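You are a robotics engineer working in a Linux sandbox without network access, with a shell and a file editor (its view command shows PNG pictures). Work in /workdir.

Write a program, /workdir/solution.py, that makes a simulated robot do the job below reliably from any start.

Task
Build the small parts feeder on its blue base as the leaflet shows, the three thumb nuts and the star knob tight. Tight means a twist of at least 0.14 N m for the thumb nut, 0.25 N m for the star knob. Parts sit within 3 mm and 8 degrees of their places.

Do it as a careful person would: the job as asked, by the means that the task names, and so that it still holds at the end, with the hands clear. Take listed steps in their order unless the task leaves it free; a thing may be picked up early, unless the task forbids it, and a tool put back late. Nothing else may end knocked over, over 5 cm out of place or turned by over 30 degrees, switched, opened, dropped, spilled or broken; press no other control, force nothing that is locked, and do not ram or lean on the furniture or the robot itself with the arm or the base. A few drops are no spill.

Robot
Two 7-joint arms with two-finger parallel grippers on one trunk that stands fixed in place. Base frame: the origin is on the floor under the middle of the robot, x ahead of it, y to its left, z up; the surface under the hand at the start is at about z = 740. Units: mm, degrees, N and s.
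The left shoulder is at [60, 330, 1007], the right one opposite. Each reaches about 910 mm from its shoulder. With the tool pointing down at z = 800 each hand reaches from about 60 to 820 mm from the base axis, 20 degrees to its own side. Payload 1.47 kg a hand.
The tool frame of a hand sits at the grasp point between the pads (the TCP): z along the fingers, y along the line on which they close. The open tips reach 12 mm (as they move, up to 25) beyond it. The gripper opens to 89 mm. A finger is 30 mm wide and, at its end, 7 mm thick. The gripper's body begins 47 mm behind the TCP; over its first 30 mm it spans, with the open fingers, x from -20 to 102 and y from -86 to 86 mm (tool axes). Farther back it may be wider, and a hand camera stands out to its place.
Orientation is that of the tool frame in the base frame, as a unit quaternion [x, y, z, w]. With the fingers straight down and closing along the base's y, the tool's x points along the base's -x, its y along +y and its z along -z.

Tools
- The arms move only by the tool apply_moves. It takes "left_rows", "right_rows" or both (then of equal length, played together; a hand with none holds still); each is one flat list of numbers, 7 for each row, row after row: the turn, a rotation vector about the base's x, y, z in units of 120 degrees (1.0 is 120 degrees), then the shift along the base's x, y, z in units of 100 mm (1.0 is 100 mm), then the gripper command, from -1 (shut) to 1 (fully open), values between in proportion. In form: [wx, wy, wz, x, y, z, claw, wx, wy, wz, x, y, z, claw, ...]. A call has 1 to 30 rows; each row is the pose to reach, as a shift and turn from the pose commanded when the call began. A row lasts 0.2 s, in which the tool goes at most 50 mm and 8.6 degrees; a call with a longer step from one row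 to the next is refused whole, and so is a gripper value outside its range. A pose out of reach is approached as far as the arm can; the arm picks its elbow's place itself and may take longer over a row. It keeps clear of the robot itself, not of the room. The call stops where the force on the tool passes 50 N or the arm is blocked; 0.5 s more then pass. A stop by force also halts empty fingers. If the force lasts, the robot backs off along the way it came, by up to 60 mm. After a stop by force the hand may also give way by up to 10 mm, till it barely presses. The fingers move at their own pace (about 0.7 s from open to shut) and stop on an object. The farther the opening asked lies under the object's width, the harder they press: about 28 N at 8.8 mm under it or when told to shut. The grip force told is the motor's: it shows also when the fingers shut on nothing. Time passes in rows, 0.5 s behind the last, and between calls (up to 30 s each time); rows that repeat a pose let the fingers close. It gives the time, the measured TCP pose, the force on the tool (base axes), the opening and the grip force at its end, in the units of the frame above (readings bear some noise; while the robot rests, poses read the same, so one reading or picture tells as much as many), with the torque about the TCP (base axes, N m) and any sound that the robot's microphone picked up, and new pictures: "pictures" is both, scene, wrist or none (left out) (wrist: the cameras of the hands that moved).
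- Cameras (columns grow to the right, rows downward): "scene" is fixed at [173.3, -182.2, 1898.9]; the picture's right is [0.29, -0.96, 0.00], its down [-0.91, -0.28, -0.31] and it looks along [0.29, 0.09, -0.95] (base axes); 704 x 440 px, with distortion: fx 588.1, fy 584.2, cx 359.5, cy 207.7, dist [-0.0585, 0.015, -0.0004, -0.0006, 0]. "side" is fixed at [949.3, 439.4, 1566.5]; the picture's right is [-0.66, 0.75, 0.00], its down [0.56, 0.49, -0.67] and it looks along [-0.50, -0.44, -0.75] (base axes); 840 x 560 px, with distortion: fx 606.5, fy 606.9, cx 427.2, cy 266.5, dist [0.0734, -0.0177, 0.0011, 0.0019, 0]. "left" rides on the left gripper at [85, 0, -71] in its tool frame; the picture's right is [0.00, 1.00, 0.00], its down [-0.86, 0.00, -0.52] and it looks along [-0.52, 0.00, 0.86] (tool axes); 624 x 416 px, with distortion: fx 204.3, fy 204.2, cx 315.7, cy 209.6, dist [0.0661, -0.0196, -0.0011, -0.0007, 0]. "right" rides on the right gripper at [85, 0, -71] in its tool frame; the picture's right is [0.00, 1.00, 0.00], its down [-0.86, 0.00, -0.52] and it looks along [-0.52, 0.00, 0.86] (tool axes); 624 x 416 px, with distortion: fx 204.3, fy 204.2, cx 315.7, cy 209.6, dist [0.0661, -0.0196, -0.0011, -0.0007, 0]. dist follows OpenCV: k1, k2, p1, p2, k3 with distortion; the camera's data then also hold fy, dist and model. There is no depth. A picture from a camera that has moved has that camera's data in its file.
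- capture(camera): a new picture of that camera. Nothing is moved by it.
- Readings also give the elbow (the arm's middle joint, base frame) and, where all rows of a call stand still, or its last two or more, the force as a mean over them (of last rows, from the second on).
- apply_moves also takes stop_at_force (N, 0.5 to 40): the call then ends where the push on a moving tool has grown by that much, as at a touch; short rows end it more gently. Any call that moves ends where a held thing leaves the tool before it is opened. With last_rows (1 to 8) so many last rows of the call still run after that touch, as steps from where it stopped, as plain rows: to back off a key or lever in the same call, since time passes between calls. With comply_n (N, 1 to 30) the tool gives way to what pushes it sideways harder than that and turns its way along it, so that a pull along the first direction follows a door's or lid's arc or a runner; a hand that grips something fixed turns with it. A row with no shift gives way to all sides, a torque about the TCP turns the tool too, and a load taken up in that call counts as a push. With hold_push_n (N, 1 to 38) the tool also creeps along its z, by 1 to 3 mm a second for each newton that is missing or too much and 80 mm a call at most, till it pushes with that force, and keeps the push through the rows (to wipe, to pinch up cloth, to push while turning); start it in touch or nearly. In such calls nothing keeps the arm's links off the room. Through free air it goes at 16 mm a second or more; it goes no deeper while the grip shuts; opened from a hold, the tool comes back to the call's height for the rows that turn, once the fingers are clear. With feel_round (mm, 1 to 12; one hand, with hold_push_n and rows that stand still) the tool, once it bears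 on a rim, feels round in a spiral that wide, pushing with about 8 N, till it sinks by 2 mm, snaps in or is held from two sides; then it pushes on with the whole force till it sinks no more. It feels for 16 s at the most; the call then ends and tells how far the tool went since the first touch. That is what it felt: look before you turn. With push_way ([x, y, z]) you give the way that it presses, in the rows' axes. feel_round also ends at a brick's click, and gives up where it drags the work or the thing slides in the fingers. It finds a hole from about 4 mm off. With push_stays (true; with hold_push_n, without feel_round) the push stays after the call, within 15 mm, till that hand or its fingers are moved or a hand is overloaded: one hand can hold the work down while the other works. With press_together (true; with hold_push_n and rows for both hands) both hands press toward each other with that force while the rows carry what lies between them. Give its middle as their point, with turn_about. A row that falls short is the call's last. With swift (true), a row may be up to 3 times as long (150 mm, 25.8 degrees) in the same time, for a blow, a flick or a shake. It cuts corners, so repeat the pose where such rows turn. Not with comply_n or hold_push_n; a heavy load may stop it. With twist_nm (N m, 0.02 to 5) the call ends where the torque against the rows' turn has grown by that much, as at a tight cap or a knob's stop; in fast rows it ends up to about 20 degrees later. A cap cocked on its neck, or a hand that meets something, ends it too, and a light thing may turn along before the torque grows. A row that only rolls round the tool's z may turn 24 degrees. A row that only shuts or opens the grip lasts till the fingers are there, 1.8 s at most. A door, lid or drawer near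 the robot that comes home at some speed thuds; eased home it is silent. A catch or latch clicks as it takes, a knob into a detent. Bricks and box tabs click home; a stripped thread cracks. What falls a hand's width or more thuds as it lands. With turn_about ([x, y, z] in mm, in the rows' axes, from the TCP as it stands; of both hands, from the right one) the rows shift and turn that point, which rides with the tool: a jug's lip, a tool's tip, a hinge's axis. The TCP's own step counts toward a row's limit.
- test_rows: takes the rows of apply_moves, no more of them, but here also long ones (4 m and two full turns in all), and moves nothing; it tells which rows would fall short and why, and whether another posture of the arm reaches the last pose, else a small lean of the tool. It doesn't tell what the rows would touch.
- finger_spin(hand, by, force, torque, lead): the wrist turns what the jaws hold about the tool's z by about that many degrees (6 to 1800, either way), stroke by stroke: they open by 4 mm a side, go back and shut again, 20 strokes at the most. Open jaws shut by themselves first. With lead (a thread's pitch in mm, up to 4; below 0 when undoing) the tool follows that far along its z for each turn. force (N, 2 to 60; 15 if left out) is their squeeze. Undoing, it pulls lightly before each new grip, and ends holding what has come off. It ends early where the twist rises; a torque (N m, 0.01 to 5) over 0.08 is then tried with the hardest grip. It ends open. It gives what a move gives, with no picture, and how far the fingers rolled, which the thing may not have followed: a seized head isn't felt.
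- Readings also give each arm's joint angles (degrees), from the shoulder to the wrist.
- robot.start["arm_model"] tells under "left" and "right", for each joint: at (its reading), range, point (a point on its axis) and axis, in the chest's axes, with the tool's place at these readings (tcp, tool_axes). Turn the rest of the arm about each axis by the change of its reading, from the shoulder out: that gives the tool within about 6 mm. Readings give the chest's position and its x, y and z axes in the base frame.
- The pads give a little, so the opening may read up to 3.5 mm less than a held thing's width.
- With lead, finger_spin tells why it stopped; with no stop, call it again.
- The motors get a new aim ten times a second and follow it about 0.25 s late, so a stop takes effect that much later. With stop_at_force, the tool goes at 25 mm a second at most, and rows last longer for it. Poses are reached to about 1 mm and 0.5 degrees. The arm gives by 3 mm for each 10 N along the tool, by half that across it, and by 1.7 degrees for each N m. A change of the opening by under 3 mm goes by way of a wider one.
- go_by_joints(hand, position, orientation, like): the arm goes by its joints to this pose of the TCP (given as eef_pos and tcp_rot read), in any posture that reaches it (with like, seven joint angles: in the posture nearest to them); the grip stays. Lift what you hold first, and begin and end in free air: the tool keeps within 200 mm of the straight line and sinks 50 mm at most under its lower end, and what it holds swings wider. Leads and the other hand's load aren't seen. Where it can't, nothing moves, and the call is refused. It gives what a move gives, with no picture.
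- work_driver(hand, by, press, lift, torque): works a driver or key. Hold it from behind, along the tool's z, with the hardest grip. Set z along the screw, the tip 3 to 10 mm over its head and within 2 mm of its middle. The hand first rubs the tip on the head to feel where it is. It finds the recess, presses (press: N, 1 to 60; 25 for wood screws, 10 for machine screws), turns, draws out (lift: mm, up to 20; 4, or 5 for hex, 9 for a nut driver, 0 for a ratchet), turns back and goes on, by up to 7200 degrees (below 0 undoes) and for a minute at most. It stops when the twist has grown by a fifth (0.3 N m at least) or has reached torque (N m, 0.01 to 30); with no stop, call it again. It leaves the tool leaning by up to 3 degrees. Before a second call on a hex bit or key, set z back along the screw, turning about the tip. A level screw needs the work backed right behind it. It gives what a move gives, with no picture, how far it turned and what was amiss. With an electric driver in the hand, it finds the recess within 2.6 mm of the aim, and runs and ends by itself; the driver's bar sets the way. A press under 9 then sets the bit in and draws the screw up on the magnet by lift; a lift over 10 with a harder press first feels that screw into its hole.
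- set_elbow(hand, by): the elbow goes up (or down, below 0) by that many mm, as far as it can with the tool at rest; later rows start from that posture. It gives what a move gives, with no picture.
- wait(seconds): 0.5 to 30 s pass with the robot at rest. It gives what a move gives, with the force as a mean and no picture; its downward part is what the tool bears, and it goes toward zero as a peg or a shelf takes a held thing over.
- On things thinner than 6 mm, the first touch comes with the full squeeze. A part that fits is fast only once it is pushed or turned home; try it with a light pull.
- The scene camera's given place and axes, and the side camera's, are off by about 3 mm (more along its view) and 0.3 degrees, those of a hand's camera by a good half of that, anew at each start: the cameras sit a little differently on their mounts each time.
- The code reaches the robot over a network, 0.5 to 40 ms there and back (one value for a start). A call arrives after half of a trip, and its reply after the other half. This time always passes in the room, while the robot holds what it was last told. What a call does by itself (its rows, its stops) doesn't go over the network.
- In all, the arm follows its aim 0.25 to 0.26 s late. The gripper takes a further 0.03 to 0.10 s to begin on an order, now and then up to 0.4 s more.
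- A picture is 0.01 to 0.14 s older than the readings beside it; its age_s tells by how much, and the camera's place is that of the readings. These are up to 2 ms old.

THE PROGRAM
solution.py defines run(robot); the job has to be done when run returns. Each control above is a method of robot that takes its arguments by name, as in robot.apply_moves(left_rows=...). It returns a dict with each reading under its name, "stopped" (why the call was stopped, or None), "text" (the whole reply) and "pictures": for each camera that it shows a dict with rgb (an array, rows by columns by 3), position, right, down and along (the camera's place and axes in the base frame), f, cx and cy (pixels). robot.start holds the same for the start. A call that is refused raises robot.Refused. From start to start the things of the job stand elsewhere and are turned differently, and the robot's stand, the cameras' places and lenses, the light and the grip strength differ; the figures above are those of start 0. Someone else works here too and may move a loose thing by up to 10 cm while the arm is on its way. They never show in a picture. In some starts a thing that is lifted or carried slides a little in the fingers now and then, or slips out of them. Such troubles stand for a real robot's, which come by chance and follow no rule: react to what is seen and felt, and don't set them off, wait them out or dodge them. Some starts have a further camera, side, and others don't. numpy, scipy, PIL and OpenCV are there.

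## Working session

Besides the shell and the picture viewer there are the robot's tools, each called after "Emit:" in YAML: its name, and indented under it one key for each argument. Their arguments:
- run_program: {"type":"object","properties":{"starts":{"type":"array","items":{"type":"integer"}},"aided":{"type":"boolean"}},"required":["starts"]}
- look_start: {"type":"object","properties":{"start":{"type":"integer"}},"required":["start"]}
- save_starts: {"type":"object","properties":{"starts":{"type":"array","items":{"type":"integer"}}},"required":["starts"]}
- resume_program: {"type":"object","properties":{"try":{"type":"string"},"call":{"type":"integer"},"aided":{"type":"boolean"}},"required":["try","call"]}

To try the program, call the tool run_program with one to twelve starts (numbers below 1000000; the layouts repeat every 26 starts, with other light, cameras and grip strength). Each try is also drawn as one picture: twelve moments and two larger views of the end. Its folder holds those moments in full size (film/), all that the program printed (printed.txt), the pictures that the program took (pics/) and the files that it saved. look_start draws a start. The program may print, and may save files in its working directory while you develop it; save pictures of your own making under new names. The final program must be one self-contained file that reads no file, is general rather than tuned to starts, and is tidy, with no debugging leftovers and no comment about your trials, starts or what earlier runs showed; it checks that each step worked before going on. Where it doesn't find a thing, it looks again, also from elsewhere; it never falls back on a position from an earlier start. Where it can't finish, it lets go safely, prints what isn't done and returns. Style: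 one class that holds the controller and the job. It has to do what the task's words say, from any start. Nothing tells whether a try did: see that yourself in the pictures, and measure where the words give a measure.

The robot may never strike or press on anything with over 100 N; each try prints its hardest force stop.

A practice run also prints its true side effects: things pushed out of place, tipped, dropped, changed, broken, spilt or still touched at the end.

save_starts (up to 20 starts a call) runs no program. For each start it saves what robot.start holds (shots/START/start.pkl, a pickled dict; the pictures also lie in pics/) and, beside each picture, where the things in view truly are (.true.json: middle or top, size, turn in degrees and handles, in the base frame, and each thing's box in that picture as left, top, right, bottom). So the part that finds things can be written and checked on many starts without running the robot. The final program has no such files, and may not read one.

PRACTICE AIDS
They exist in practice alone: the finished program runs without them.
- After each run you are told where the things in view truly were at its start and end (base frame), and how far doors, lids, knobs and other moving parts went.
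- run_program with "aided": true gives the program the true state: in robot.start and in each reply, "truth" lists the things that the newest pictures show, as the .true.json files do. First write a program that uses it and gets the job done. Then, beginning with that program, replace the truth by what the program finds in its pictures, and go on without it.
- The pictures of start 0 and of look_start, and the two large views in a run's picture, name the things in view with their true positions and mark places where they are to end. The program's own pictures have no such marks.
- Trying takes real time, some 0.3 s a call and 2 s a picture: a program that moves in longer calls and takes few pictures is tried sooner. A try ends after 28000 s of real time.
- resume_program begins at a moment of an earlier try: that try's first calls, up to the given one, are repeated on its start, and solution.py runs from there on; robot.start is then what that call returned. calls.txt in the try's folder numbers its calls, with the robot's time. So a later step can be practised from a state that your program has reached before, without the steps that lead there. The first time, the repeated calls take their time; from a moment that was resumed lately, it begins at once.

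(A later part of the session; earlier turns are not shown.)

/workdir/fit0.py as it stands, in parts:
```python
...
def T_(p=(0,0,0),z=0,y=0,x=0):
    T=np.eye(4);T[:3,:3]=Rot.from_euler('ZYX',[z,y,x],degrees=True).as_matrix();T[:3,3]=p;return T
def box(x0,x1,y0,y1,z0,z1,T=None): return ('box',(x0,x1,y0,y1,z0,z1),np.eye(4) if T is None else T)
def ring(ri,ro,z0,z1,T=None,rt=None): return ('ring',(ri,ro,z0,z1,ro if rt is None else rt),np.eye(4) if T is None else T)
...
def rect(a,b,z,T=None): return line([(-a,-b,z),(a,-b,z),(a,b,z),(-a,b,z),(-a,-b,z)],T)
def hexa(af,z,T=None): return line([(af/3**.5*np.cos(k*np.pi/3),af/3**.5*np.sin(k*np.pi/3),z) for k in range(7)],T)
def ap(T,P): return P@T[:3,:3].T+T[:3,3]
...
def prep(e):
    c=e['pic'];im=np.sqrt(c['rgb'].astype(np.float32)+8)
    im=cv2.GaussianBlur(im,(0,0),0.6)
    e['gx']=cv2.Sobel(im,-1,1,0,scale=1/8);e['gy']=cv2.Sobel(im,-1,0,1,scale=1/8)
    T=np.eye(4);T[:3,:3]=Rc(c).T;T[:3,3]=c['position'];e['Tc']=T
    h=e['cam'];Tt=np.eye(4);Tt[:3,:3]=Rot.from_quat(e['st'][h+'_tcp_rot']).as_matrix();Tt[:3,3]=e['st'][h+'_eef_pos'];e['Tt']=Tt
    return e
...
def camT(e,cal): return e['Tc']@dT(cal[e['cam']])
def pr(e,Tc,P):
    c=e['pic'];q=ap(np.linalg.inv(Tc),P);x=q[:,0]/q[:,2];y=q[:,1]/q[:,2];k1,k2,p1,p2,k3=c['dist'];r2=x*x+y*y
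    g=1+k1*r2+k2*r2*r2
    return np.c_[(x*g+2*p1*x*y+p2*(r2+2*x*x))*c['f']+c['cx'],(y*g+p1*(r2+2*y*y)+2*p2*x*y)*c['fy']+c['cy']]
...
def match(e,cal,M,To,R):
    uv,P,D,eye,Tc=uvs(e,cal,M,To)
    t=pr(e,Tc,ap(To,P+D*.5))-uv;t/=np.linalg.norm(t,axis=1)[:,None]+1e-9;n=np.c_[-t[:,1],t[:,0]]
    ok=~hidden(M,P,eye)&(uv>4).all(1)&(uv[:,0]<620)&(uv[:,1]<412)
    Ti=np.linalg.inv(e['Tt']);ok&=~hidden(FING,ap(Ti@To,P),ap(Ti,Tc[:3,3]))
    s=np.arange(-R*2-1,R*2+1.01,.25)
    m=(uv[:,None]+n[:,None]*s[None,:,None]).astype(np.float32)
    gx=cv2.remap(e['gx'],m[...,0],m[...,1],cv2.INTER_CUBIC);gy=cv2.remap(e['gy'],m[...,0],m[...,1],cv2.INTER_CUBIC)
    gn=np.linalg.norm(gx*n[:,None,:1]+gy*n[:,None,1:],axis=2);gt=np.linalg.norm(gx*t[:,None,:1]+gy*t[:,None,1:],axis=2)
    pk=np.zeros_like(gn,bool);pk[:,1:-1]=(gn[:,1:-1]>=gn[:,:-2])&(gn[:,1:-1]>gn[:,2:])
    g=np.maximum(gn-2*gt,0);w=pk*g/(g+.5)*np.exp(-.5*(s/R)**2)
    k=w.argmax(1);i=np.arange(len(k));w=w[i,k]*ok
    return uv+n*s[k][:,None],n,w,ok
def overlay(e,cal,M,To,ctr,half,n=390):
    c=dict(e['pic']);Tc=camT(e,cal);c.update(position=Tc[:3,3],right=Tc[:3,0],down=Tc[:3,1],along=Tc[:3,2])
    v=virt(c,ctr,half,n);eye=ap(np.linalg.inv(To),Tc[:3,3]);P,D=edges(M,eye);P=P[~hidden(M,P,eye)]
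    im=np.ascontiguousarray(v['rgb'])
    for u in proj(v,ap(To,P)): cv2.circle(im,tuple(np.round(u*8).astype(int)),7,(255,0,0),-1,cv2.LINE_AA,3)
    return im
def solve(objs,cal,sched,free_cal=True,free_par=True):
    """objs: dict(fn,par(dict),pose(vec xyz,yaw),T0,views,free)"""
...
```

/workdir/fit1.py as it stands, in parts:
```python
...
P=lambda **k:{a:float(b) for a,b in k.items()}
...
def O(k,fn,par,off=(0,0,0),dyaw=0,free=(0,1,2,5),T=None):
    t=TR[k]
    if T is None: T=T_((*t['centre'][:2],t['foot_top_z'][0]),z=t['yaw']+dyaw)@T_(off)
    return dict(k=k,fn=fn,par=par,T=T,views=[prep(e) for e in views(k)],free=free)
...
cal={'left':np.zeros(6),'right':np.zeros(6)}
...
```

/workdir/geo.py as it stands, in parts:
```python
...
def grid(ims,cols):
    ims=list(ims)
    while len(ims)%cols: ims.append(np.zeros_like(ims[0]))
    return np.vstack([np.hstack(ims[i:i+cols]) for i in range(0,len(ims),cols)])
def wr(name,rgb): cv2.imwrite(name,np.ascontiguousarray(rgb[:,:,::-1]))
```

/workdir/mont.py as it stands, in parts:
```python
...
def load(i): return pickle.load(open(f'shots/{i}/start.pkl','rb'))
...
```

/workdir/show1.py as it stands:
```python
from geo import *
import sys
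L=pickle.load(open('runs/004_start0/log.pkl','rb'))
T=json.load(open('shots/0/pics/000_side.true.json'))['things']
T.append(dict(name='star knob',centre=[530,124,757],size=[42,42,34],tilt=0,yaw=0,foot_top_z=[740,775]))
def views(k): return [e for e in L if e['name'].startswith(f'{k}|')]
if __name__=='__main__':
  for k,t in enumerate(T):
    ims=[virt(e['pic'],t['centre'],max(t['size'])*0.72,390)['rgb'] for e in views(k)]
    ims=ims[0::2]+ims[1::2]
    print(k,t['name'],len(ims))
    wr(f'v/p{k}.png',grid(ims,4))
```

View /workdir/v/a.png

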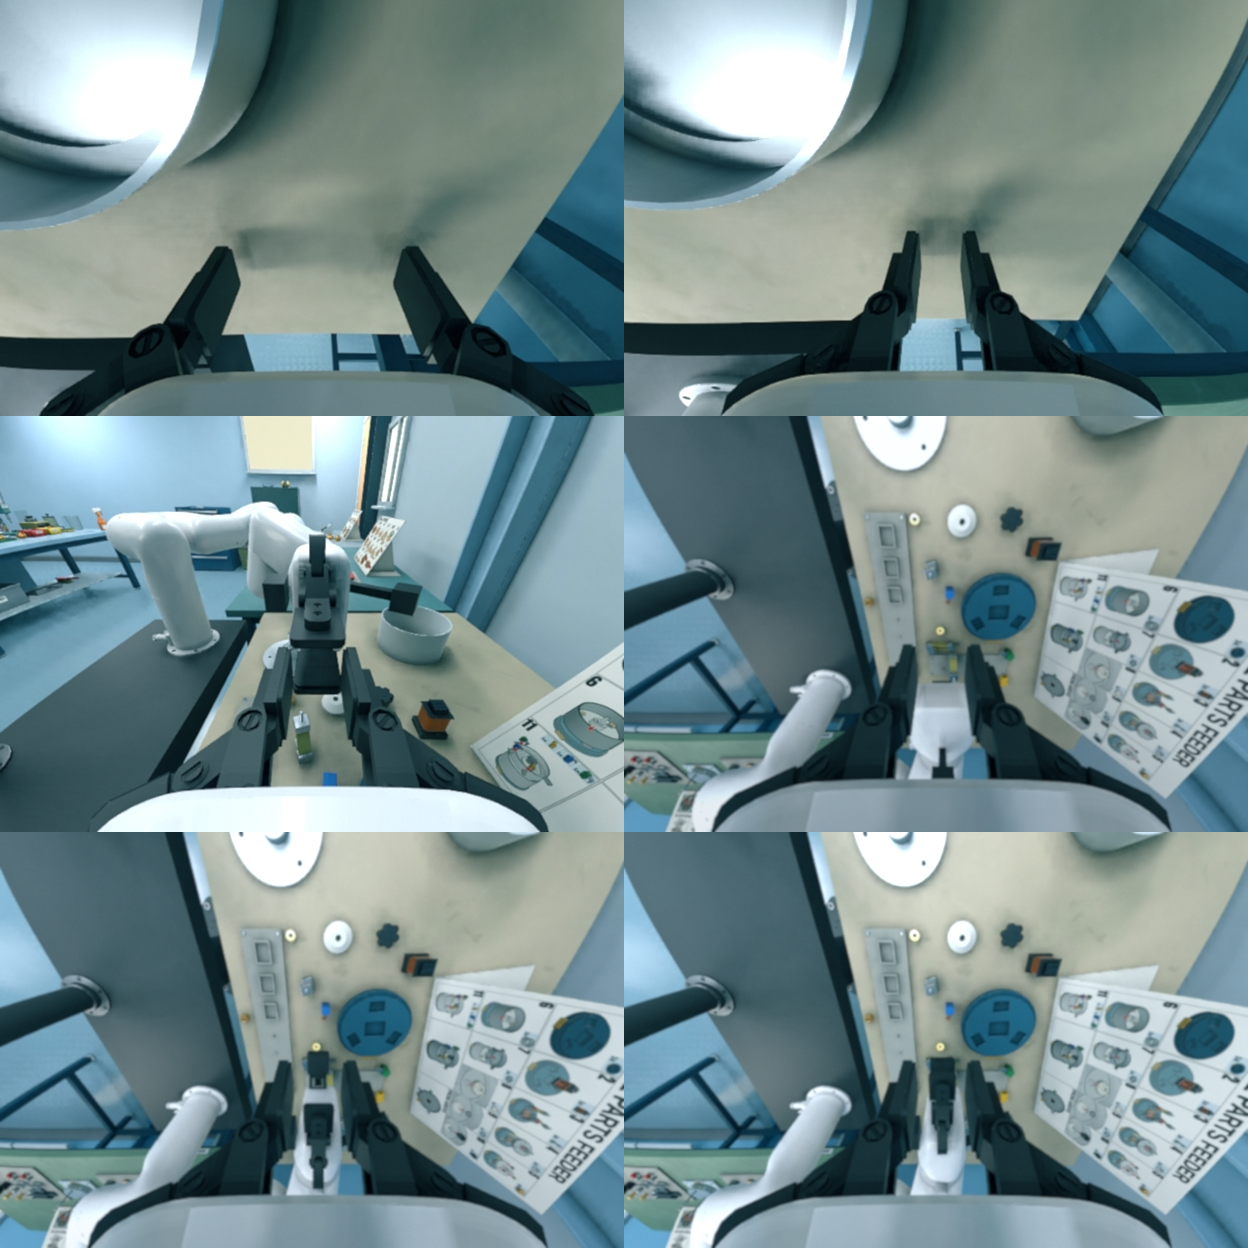

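View /workdir/v/b.png

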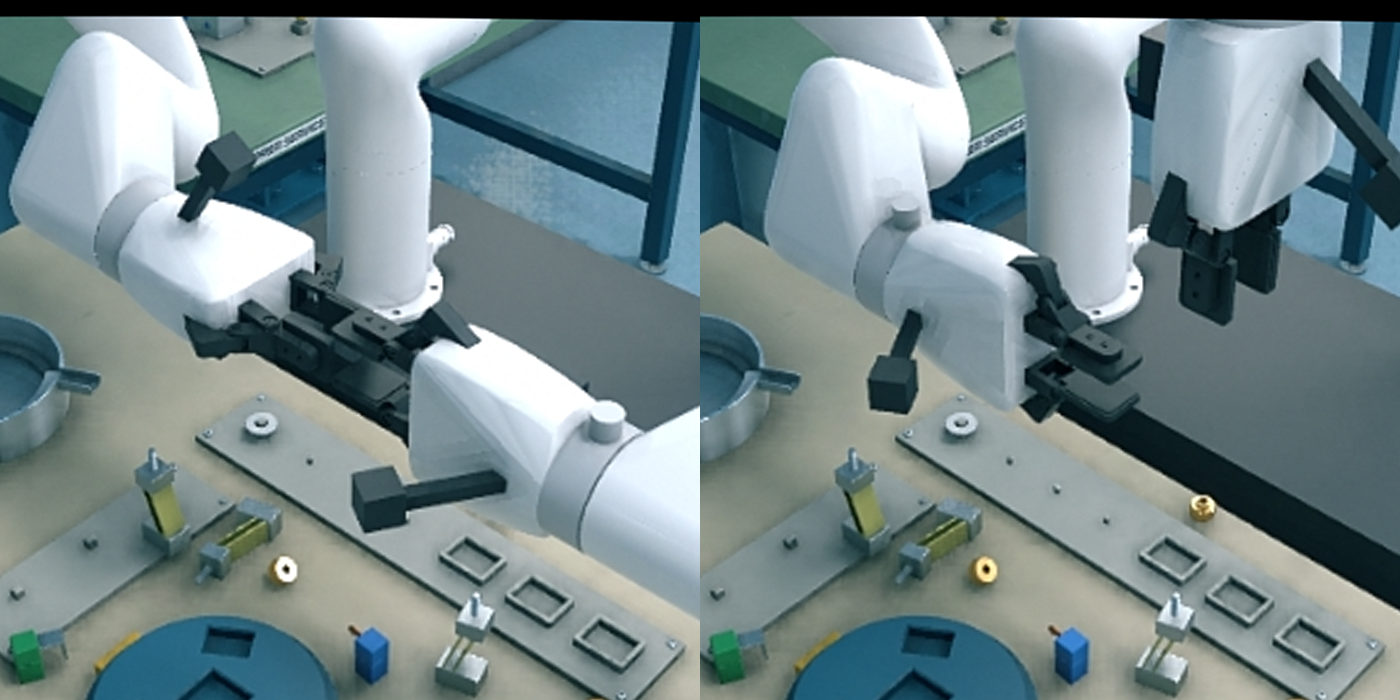

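```bash
cd /workdir; python3 - <<'E'
import re
s=open('fit0.py').read()
s=s.replace("im=np.sqrt(c['rgb'].astype(np.float32)+8)","im=c['rgb'].astype(np.float32)/20")
s=s.replace("s=np.arange(-R*2-1,R*2+1.01,.25)","s=np.arange(-R*2-1,R*2+1.01,.125 if R<2 else .25)")
open('fit0.py','w').write(s)
E
cat > fit3.py <<'E'
from fit1 import *
c0,_=pickle.load(open('fit2.pkl','rb'));cal.update(c0)
def wiper(z0,z1,y,x0,x1,zb): return [box(-9,9,-9,9,0,34),box(9,x1,-y,y,z0,z1),box(x0,x1,-y,y,zb,z0)]
def gate(z0,z1,y,x0,x1,zb,s): return [box(-9,9,-9,9,0,34),box(9,x1,-y,y,z0,z1),box(x0,x1,-y,y,zb,z0),rect(s,s,0)]
def jet(z,r,x1,x2,y2,z2,y1):
    def tube(a,b):
        a=np.array(a);d=np.array(b)-a;L=np.linalg.norm(d)
        return ring(0,r,0,L,T_(a,z=np.degrees(np.arctan2(d[1],d[0])),y=np.degrees(np.arccos(d[2]/L))))
    return [box(-9,9,-9,9,0,34),tube((9,0,z),(x1,y1,z)),tube((x1,y1,z),(x2,y2,z2))]
def bowl(ri,ro,af,hf,lz0,lz1,ly,lx,pr_,pw,ph,a1,a2,oy0,oy1,ox,oz0,oz1):
    M=[ring(ri,ro,0,44),hexa(af,hf,T_(z=30)),box(80,ox,oy0,oy1,oz0,oz1)]
    for a in (180,a1,a2): M+=[box(80,lx,-ly,ly,lz0,lz1,T_(z=a)),box(pr_-pw,pr_+pw,-pw,pw,lz1,ph,T_(z=a))]
    return M
objs=[O(10,wiper,P(z0=27,z1=30,y=7,x0=25,x1=27,zb=12),(-9,0,0),free=(0,1,5)),O(11,jet,P(z=29,r=1.6,x1=21,x2=25,y2=-4,z2=22,y1=0),(-8.5,0,0),free=(0,1,5)),
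 O(12,gate,P(z0=25,z1=31,y=5,x0=30,x1=34,zb=13,s=5.5),T=T_((574,-305,749),z=3,x=90)@T_((-12.5,0,-17)),free=(0,1,5)),
 O(7,bowl,P(ri=76,ro=80,af=25,hf=4,lz0=18,lz1=22,ly=9,lx=102,pr_=93,pw=5,ph=34,a1=235,a2=305,oy0=6,oy1=26,ox=115,oz0=34,oz1=44),(-6.5,6,0),free=(0,1,5))]
def sheet(objs,name,I=(0,4,1,3,5,7),n=260):
    wr(name,grid([overlay(o['views'][i],cal,o['fn'](**o['par']),o['T'],TR[o['k']]['centre'],max(TR[o['k']]['size'])*.66,n) for o in objs for i in I],len(I)))
if __name__=='__main__': sheet(objs,'v/a.png')
E
python3 fit3.py
```

```text
(no output)
```

View /workdir/v/a.png

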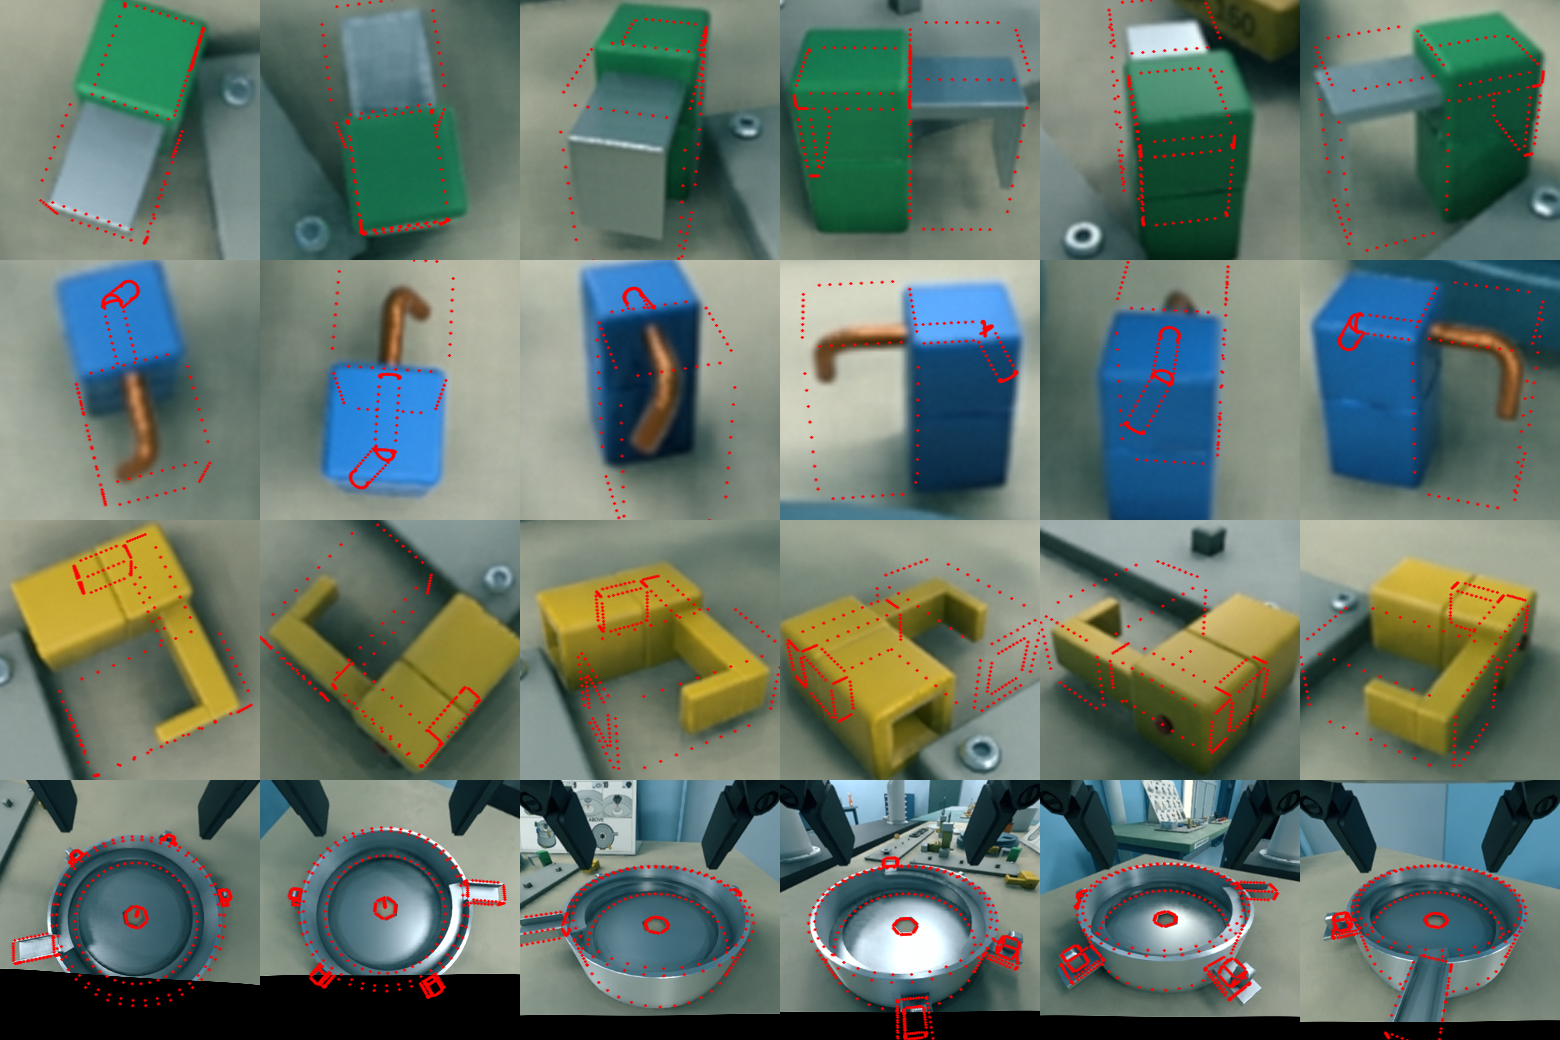

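```bash
cd /workdir; cat >> fit0.py <<'E'
def ortho(e,cal,To,z,half,n=520,c=(0,0),gridmm=10):
    g=np.linspace(-half,half,n);P=np.stack([g[None,:]+0*g[:,None]+c[0],-g[:,None]+0*g[None,:]+c[1],np.full((n,n),z)],2).reshape(-1,3)
    uv=pr(e,camT(e,cal),ap(To,P)).reshape(n,n,2).astype(np.float32)
    im=cv2.remap(e['pic']['rgb'],uv[...,0],uv[...,1],cv2.INTER_CUBIC)
    for a in np.arange(-400,401,gridmm):
        for b in np.arange(-400,401,gridmm):
            u=(a-c[0]+half)/2/half*(n-1);v=(half-(b-c[1]))/2/half*(n-1)
            cv2.circle(im,(int(round(u)),int(round(v))),2 if (a%50==0 and b%50==0) else 1,(255,0,0),-1)
    return im
E
cat > fit4.py <<'E'
from fit3 import *
objs[0]=O(10,wiper,objs[0]['par'],(-9,0,0),180,free=(0,1,5));objs[1]=O(11,jet,objs[1]['par'],(-8.5,0,0),180,free=(0,1,5))
objs[2]['T']=T_((574,-305,749),z=183,x=-90)@T_((-12.5,0,-17))
objs[1]['par'].update(y2=4)
b=objs[3];b['par'].update(a1=230,a2=300)
solve(objs,cal,[4,4,3],free_par=False,free_cal=False)
print(solve(objs,cal,[4,3,3,2,2,2,1.5,1,1],free_cal=False))
for o in objs: print(TR[o['k']]['name'],o['T'][:3,3].round(1),np.degrees(np.arctan2(o['T'][1,0],o['T'][0,0])).round(1),{k:round(float(v),1) for k,v in o['par'].items()})
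pickle.dump([(o['T'],o['par']) for o in objs],open('fit4.pkl','wb'))
sheet(objs[:3],'v/a.png')
wr('v/b.png',grid([ortho(b['views'][i],cal,b['T'],z,125) for i,z in ((4,44),(2,4),(5,22),(3,22),(5,34),(6,34))],3))
E
python3 fit4.py
```

```text
0.49999999892825236
track wiper [ 581.5 -198.1  740. ] 154.2 {'z0': 28.2, 'z1': 28.6, 'y': 6.9, 'x0': 25.3, 'x1': 27.1, 'zb': 9.7}
air jet [418.1 -19.2 740. ] -93.7 {'z': 28.2, 'r': 0.8, 'x1': 22.6, 'x2': 24.6, 'y2': 2.8, 'z2': 22.8, 'y1': -0.1}
light gate [ 585.7 -286.5  749. ] -176.4 {'z0': 26.2, 'z1': 32.9, 'y': 4.1, 'x0': 30.5, 'x1': 34.2, 'zb': 15.2, 's': 5.3}
small feeder bowl [ 429.6 -470.7  740. ] 115.9 {'ri': 77.3, 'ro': 80.0, 'af': 25.5, 'hf': 3.4, 'lz0': 17.2, 'lz1': 23.0, 'ly': 9.0, 'lx': 101.7, 'pr_': 92.8, 'pw': 4.5, 'ph': 32.2, 'a1': 229.3, 'a2': 299.7, 'oy0': 5.2, 'oy1': 25.0, 'ox': 114.4, 'oz0': 34.8, 'oz1': 43.3}
```

View /workdir/v/a.png

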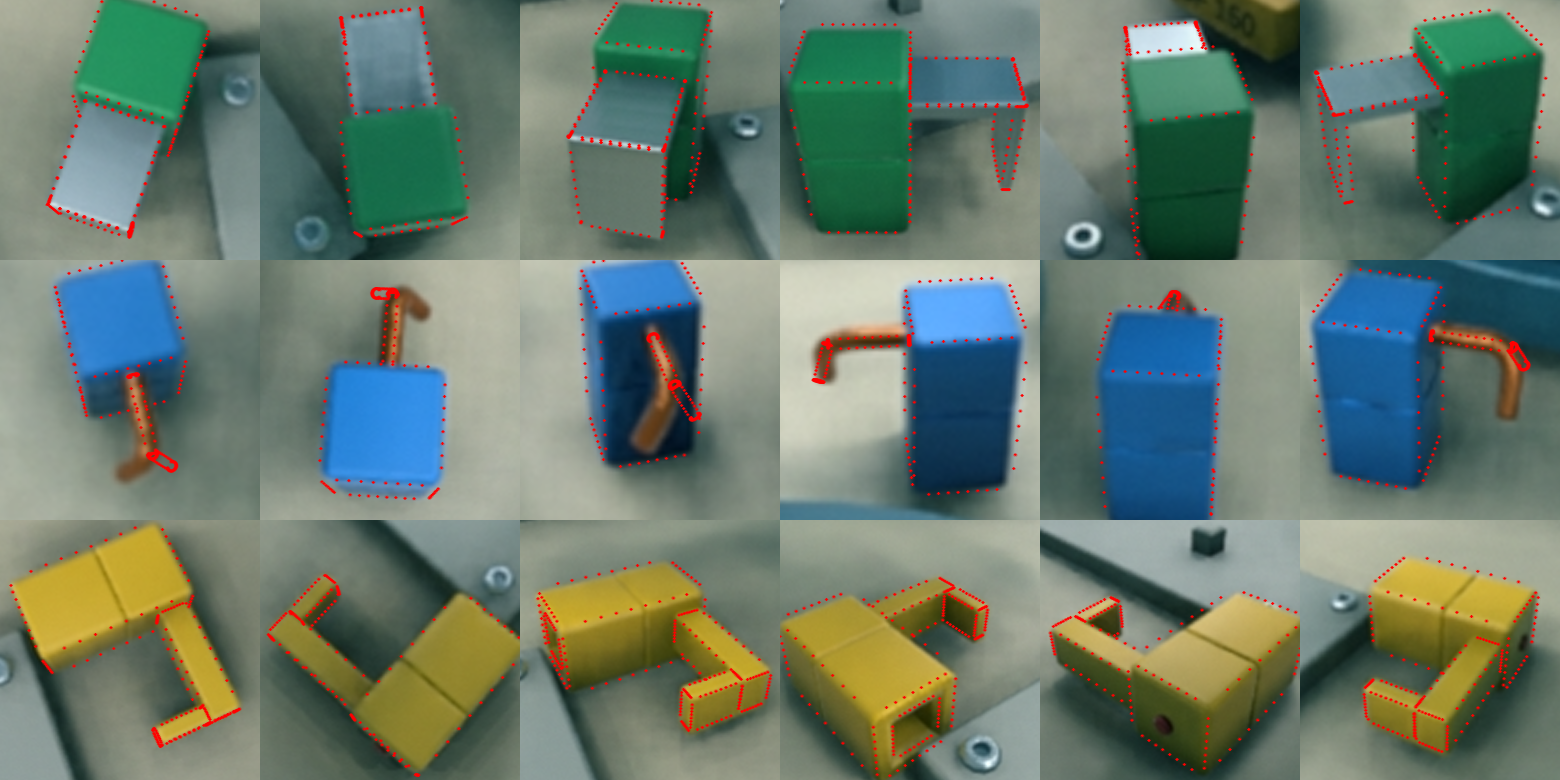

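View /workdir/v/b.png

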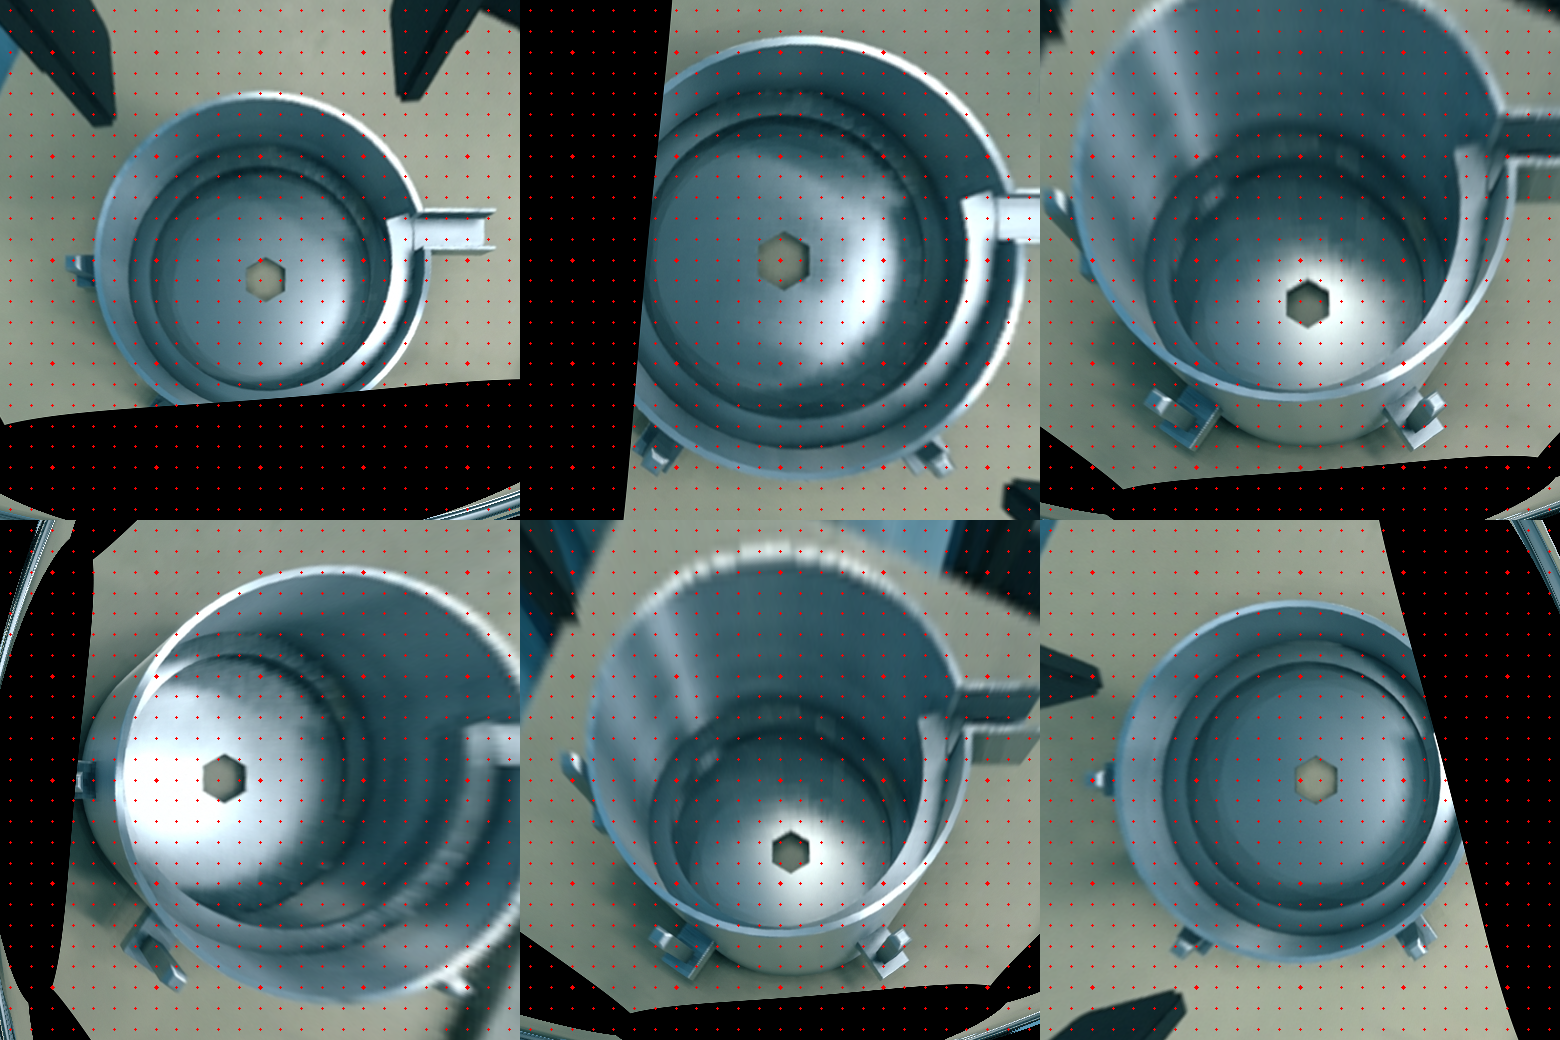

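```bash
cd /workdir; cat > fit5.py <<'E'
import fit1,fit3
from fit3 import *
def plate(r,h,hr,hh,af,h3,sr,pr_,hx,hole,H): return [ring(0,r,0,h),ring(0,hr,h,hh),hexa(af,h3,T_(z=30)),ring(0,sr,h3,H)]+[ring(0,hole,h-.01,h+.01,T_(z=a)@T_((hx,pr_,0))) for a in (0,120,240)]
A=fit1.objs;A[4]['fn']=plate
for o,(T,p) in zip(A,pickle.load(open('fit2.pkl','rb'))[1]): o['T']=T;o['par']=p
B=fit3.objs
for o,(T,p) in zip(B,pickle.load(open('fit4.pkl','rb'))): o['T']=T;o['par']=p
A[2]['T'][2,3]=740;A[3]['T'][2,3]=748;A[2]['free']=A[3]['free']=(0,1,5)
A[2]['par'].update(fx=16.5,h1=16,h2=57,h3=71,x0=-4,x1=15,sx=5.5)
A.append(O(4,spring,A[2]['par'],T=T_((404,-172,751),z=-75,x=90)@T_((0,0,-44.5)),free=(0,1,5)))
B[1]['par'].update(y2=-4,r=1.6);B[0]['par'].update(z0=26,z1=29)
A[1]['par'].update(h2=52,h3=54)
objs=A+B
solve(objs,cal,[3,2],free_par=False)
print(solve(objs,cal,[2.5,2,2,1.5,1.5,1.5,1,1]),cal)
for o in objs: print(TR[o['k']]['name'],o['T'][:3,3].round(1),np.degrees(np.arctan2(o['T'][1,0],o['T'][0,0])).round(1),{k:round(float(v),1) for k,v in o['par'].items()})
pickle.dump((cal,[(o['T'],o['par']) for o in objs]),open('fit5.pkl','wb'))
# per view residual shift
for o in (objs[0],objs[4],objs[-1]):
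    out=[]
    for e in o['views']:
        q=dict(o,views=[e],T=o['T'].copy(),free=(0,1,2));c=dict(cal)
        solve([q],c,[2,1.5,1,1],False,False);out.append((q['T']-o['T'])[:3,3].round(1).tolist())
    print(out)
sheet([objs[i] for i in (2,11,8,9,-1)],'v/a.png')
E
time python3 fit5.py
```

```text
0.3749999991860271 {'left': array([-0.4217639 ,  1.32493985, -1.89748226,  0.13268938, -0.09236953,
       -0.05490186]), 'right': array([-0.72883343,  0.3289579 , -2.77159707,  0.07444314,  0.19529598,
       -0.11278573])}
feeder base [532.  -63.4 740. ] 3.2 {'r1': 86.7, 'h1': 22.6, 'r2': 78.1, 'px': 24.0, 'py': 19.9, 'pr_': 54.4, 'sx': 17.8, 'sy': 12.8, 'tx': 19.8, 'tz0': 8.0, 'tz1': 21.6}
magnet coil [597.3  71.3 740. ] -0.5 {'h1': 11.6, 'fx': 19.2, 'fy': 16.0, 'h2': 52.7, 'h3': 52.8, 'cx': 13.4, 'cy': 9.9, 'wx': 17.2, 'wy': 13.5}
spring pack [380.1  31.3 740. ] 105.6 {'fx': 16.6, 'h1': 16.9, 'h2': 56.3, 'h3': 70.3, 'x0': -3.4, 'x1': 16.1, 'hy': 10.8, 'sx': 6.3, 'sr': 2.7, 'lx': -2.5, 'la': 19.6, 'ly': 10.3, 'lg': 2.8, 'lt': 0.8}
spring pack [ 431.5 -219.5  748. ] -88.5 {'fx': 16.6, 'h1': 16.9, 'h2': 56.3, 'h3': 70.3, 'x0': -3.4, 'x1': 16.1, 'hy': 10.8, 'sx': 6.3, 'sr': 2.7, 'lx': -2.5, 'la': 19.6, 'ly': 10.3, 'lg': 2.8, 'lt': 0.8}
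drive plate [335.6 267.4 740. ] 106.0 {'r': 71.6, 'h': 6.5, 'hr': 20.3, 'hh': 31.9, 'af': 25.4, 'h3': 37.0, 'sr': 4.6, 'pr_': 54.2, 'hx': 6.3, 'hole': 3.2, 'H': 74.7}
drive cover [656.4 318.3 740. ] -97.0 {'ri': 79.3, 'ro': 82.2, 'h': 87.7}
centre cone [438.5 119.5 740. ] 75.0 {'r': 27.1, 'h': 9.5, 'rt': 14.5, 'ri': 5.4}
clamp washer [ 291.9 -254.5  755.8] -90.0 {'ri': 5.9, 'ro': 13.8}
thumb nut [348.5 123.8 740. ] 64.0 {'r': 9.3, 'rc': 5.7, 'h': 3.0, 'ri': 3.2, 'H': 14.7}
thumb nut [227.9 -49.3 754.3] 0.0 {'r': 9.3, 'rc': 5.7, 'h': 3.0, 'ri': 3.2, 'H': 14.7}
star knob [528.6 122.4 740. ] -13.9 {'rb': 9.6, 'h1': 17.3, 'h2': 28.7, 'rl': 6.8, 'dl': 14.0, 'rc': 15.3}
spring pack [ 445.7 -160.2  751. ] -75.6 {'fx': 16.6, 'h1': 16.9, 'h2': 56.3, 'h3': 70.3, 'x0': -3.4, 'x1': 16.1, 'hy': 10.8, 'sx': 6.3, 'sr': 2.7, 'lx': -2.5, 'la': 19.6, 'ly': 10.3, 'lg': 2.8, 'lt': 0.8}
track wiper [ 581.5 -198.1  740. ] 154.1 {'z0': 26.9, 'z1': 28.9, 'y': 6.9, 'x0': 25.4, 'x1': 27.1, 'zb': 9.9}
air jet [418.  -19.2 740. ] -93.6 {'z': 28.1, 'r': 1.1, 'x1': 22.8, 'x2': 24.2, 'y2': -5.8, 'z2': 22.1, 'y1': -0.4}
light gate [ 585.8 -286.5  749. ] -176.5 {'z0': 26.2, 'z1': 33.0, 'y': 4.4, 'x0': 30.6, 'x1': 34.3, 'zb': 15.3, 's': 5.2}
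small feeder bowl [ 429.6 -470.4  740. ] 115.9 {'ri': 77.8, 'ro': 80.4, 'af': 26.1, 'hf': 3.3, 'lz0': 17.5, 'lz1': 23.6, 'ly': 9.2, 'lx': 101.8, 'pr_': 92.9, 'pw': 4.4, 'ph': 32.2, 'a1': 229.0, 'a2': 299.6, 'oy0': 5.2, 'oy1': 25.2, 'ox': 114.3, 'oz0': 35.1, 'oz1': 43.5}
[[0.1, -0.1, -0.0], [0.0, -0.1, 0.1], [-0.1, -0.1, -0.1], [-0.1, 0.0, -0.0], [0.0, -0.0, 0.1], [0.1, 0.0, 0.1], [-0.0, 0.3, 0.0], [0.0, -0.2, -0.1]]
[[-0.1, -0.2, -0.4], [-0.2, -0.0, 0.3], [-0.0, 0.1, -0.3], [-0.1, -0.2, 0.2], [0.0, 0.0, -0.1], [0.1, 0.1, 0.1], [0.1, -0.1, 0.1], [0.3, -0.0, -0.1]]
[[0.2, 0.3, -0.4], [-0.0, 0.0, -0.1], [-0.3, 0.7, 0.8], [0.1, -0.2, 0.7], [-0.0, 0.5, 0.7], [0.0, -0.1, -0.2], [-0.2, 0.3, 0.1], [-0.0, 0.0, 0.0]]
real	1m31.032s
user	2m32.124s
sys	0m7.077s
```

View /workdir/v/a.png

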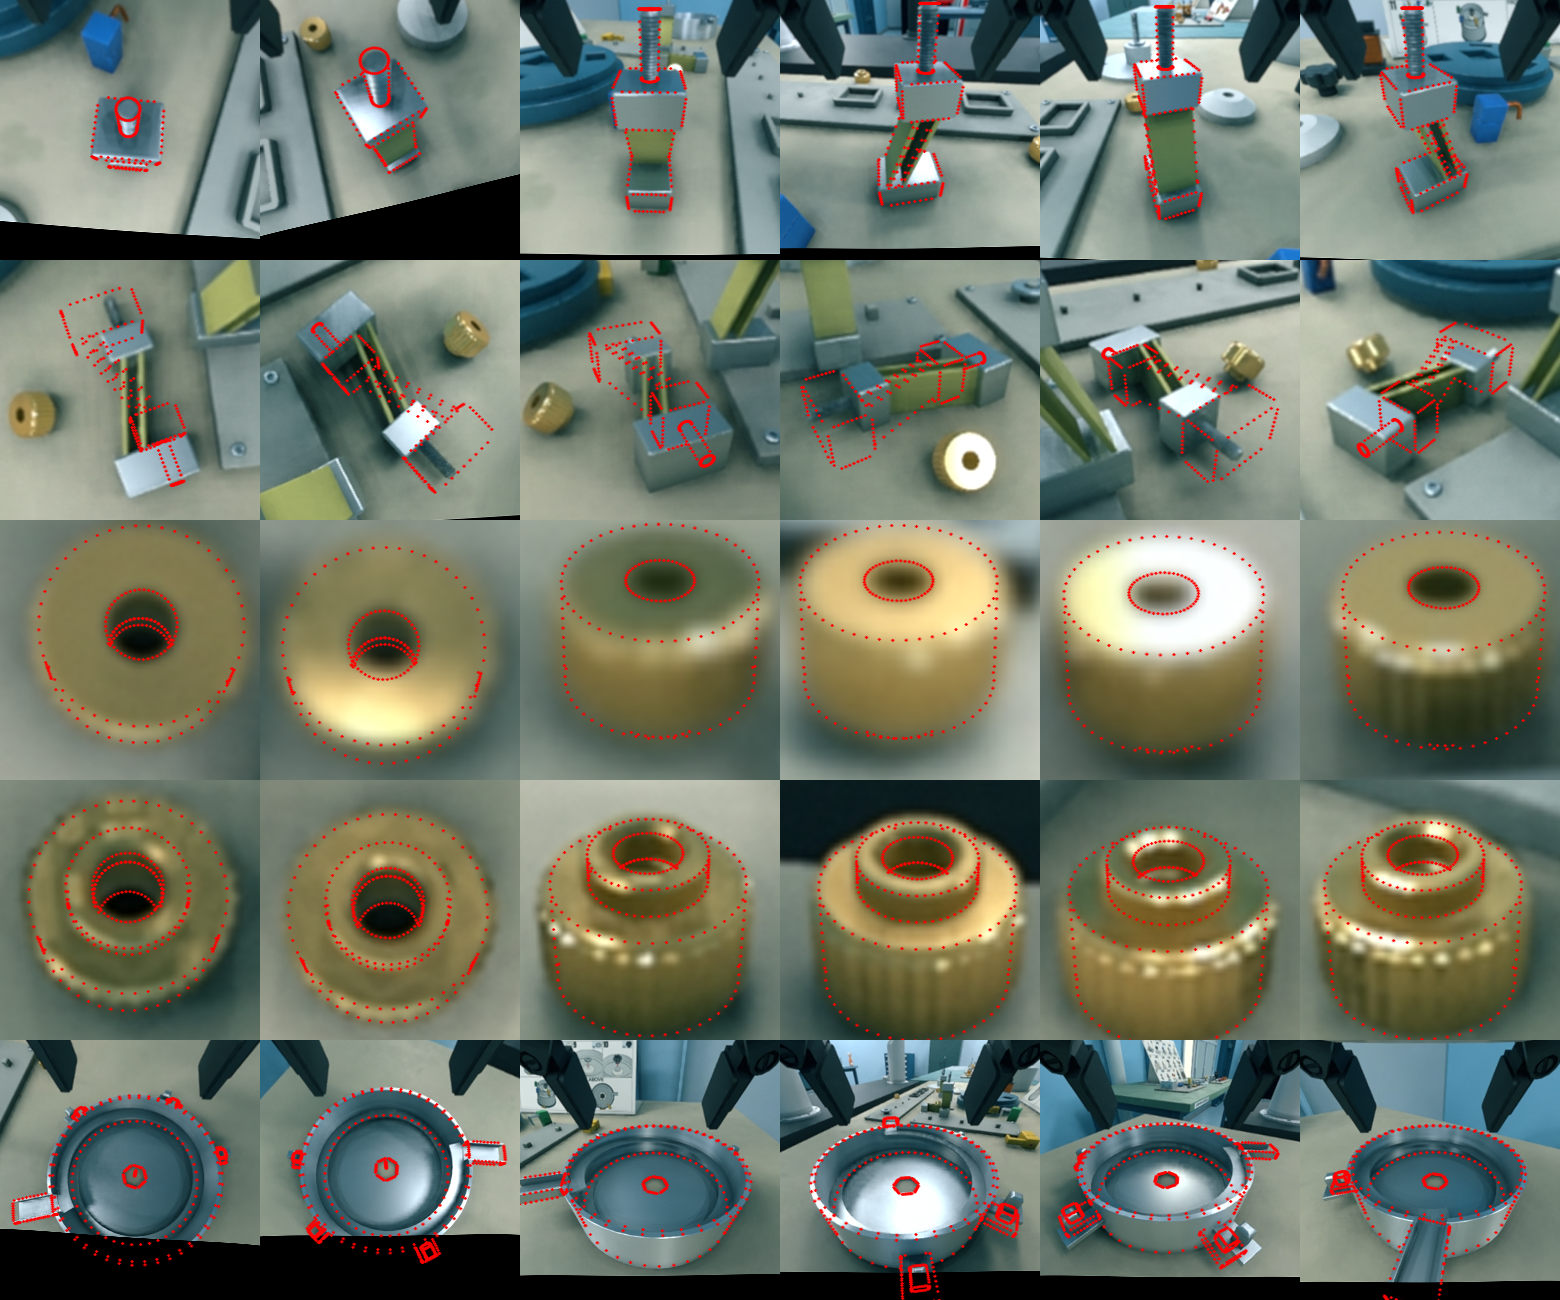

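```bash
cd /workdir; cat > fit6.py <<'E'
from fit3 import *
c0,R=pickle.load(open('fit5.pkl','rb'));cal.update(c0)
b=objs[3];b['T'],b['par']=R[-1]
M=bowl(**b['par'])
def vw(i,p,half=28): return overlay(b['views'][i],cal,M,b['T'],ap(b['T'],np.array(p,float)),half,390)
L=lambda a:(92*np.cos(np.radians(a)),92*np.sin(np.radians(a)),26)
wr('v/a.png',grid([vw(5,L(230)),vw(5,L(300)),vw(3,L(180)),vw(7,L(300)),vw(3,L(230)),vw(4,L(180)),vw(2,(0,0,3)),vw(5,(0,0,3)),vw(1,(0,0,22),110),vw(3,(0,0,22),110),vw(2,(0,0,22),110),vw(1,(95,15,40),35)],4))
E
python3 fit6.py
```

```text
(no output)
```

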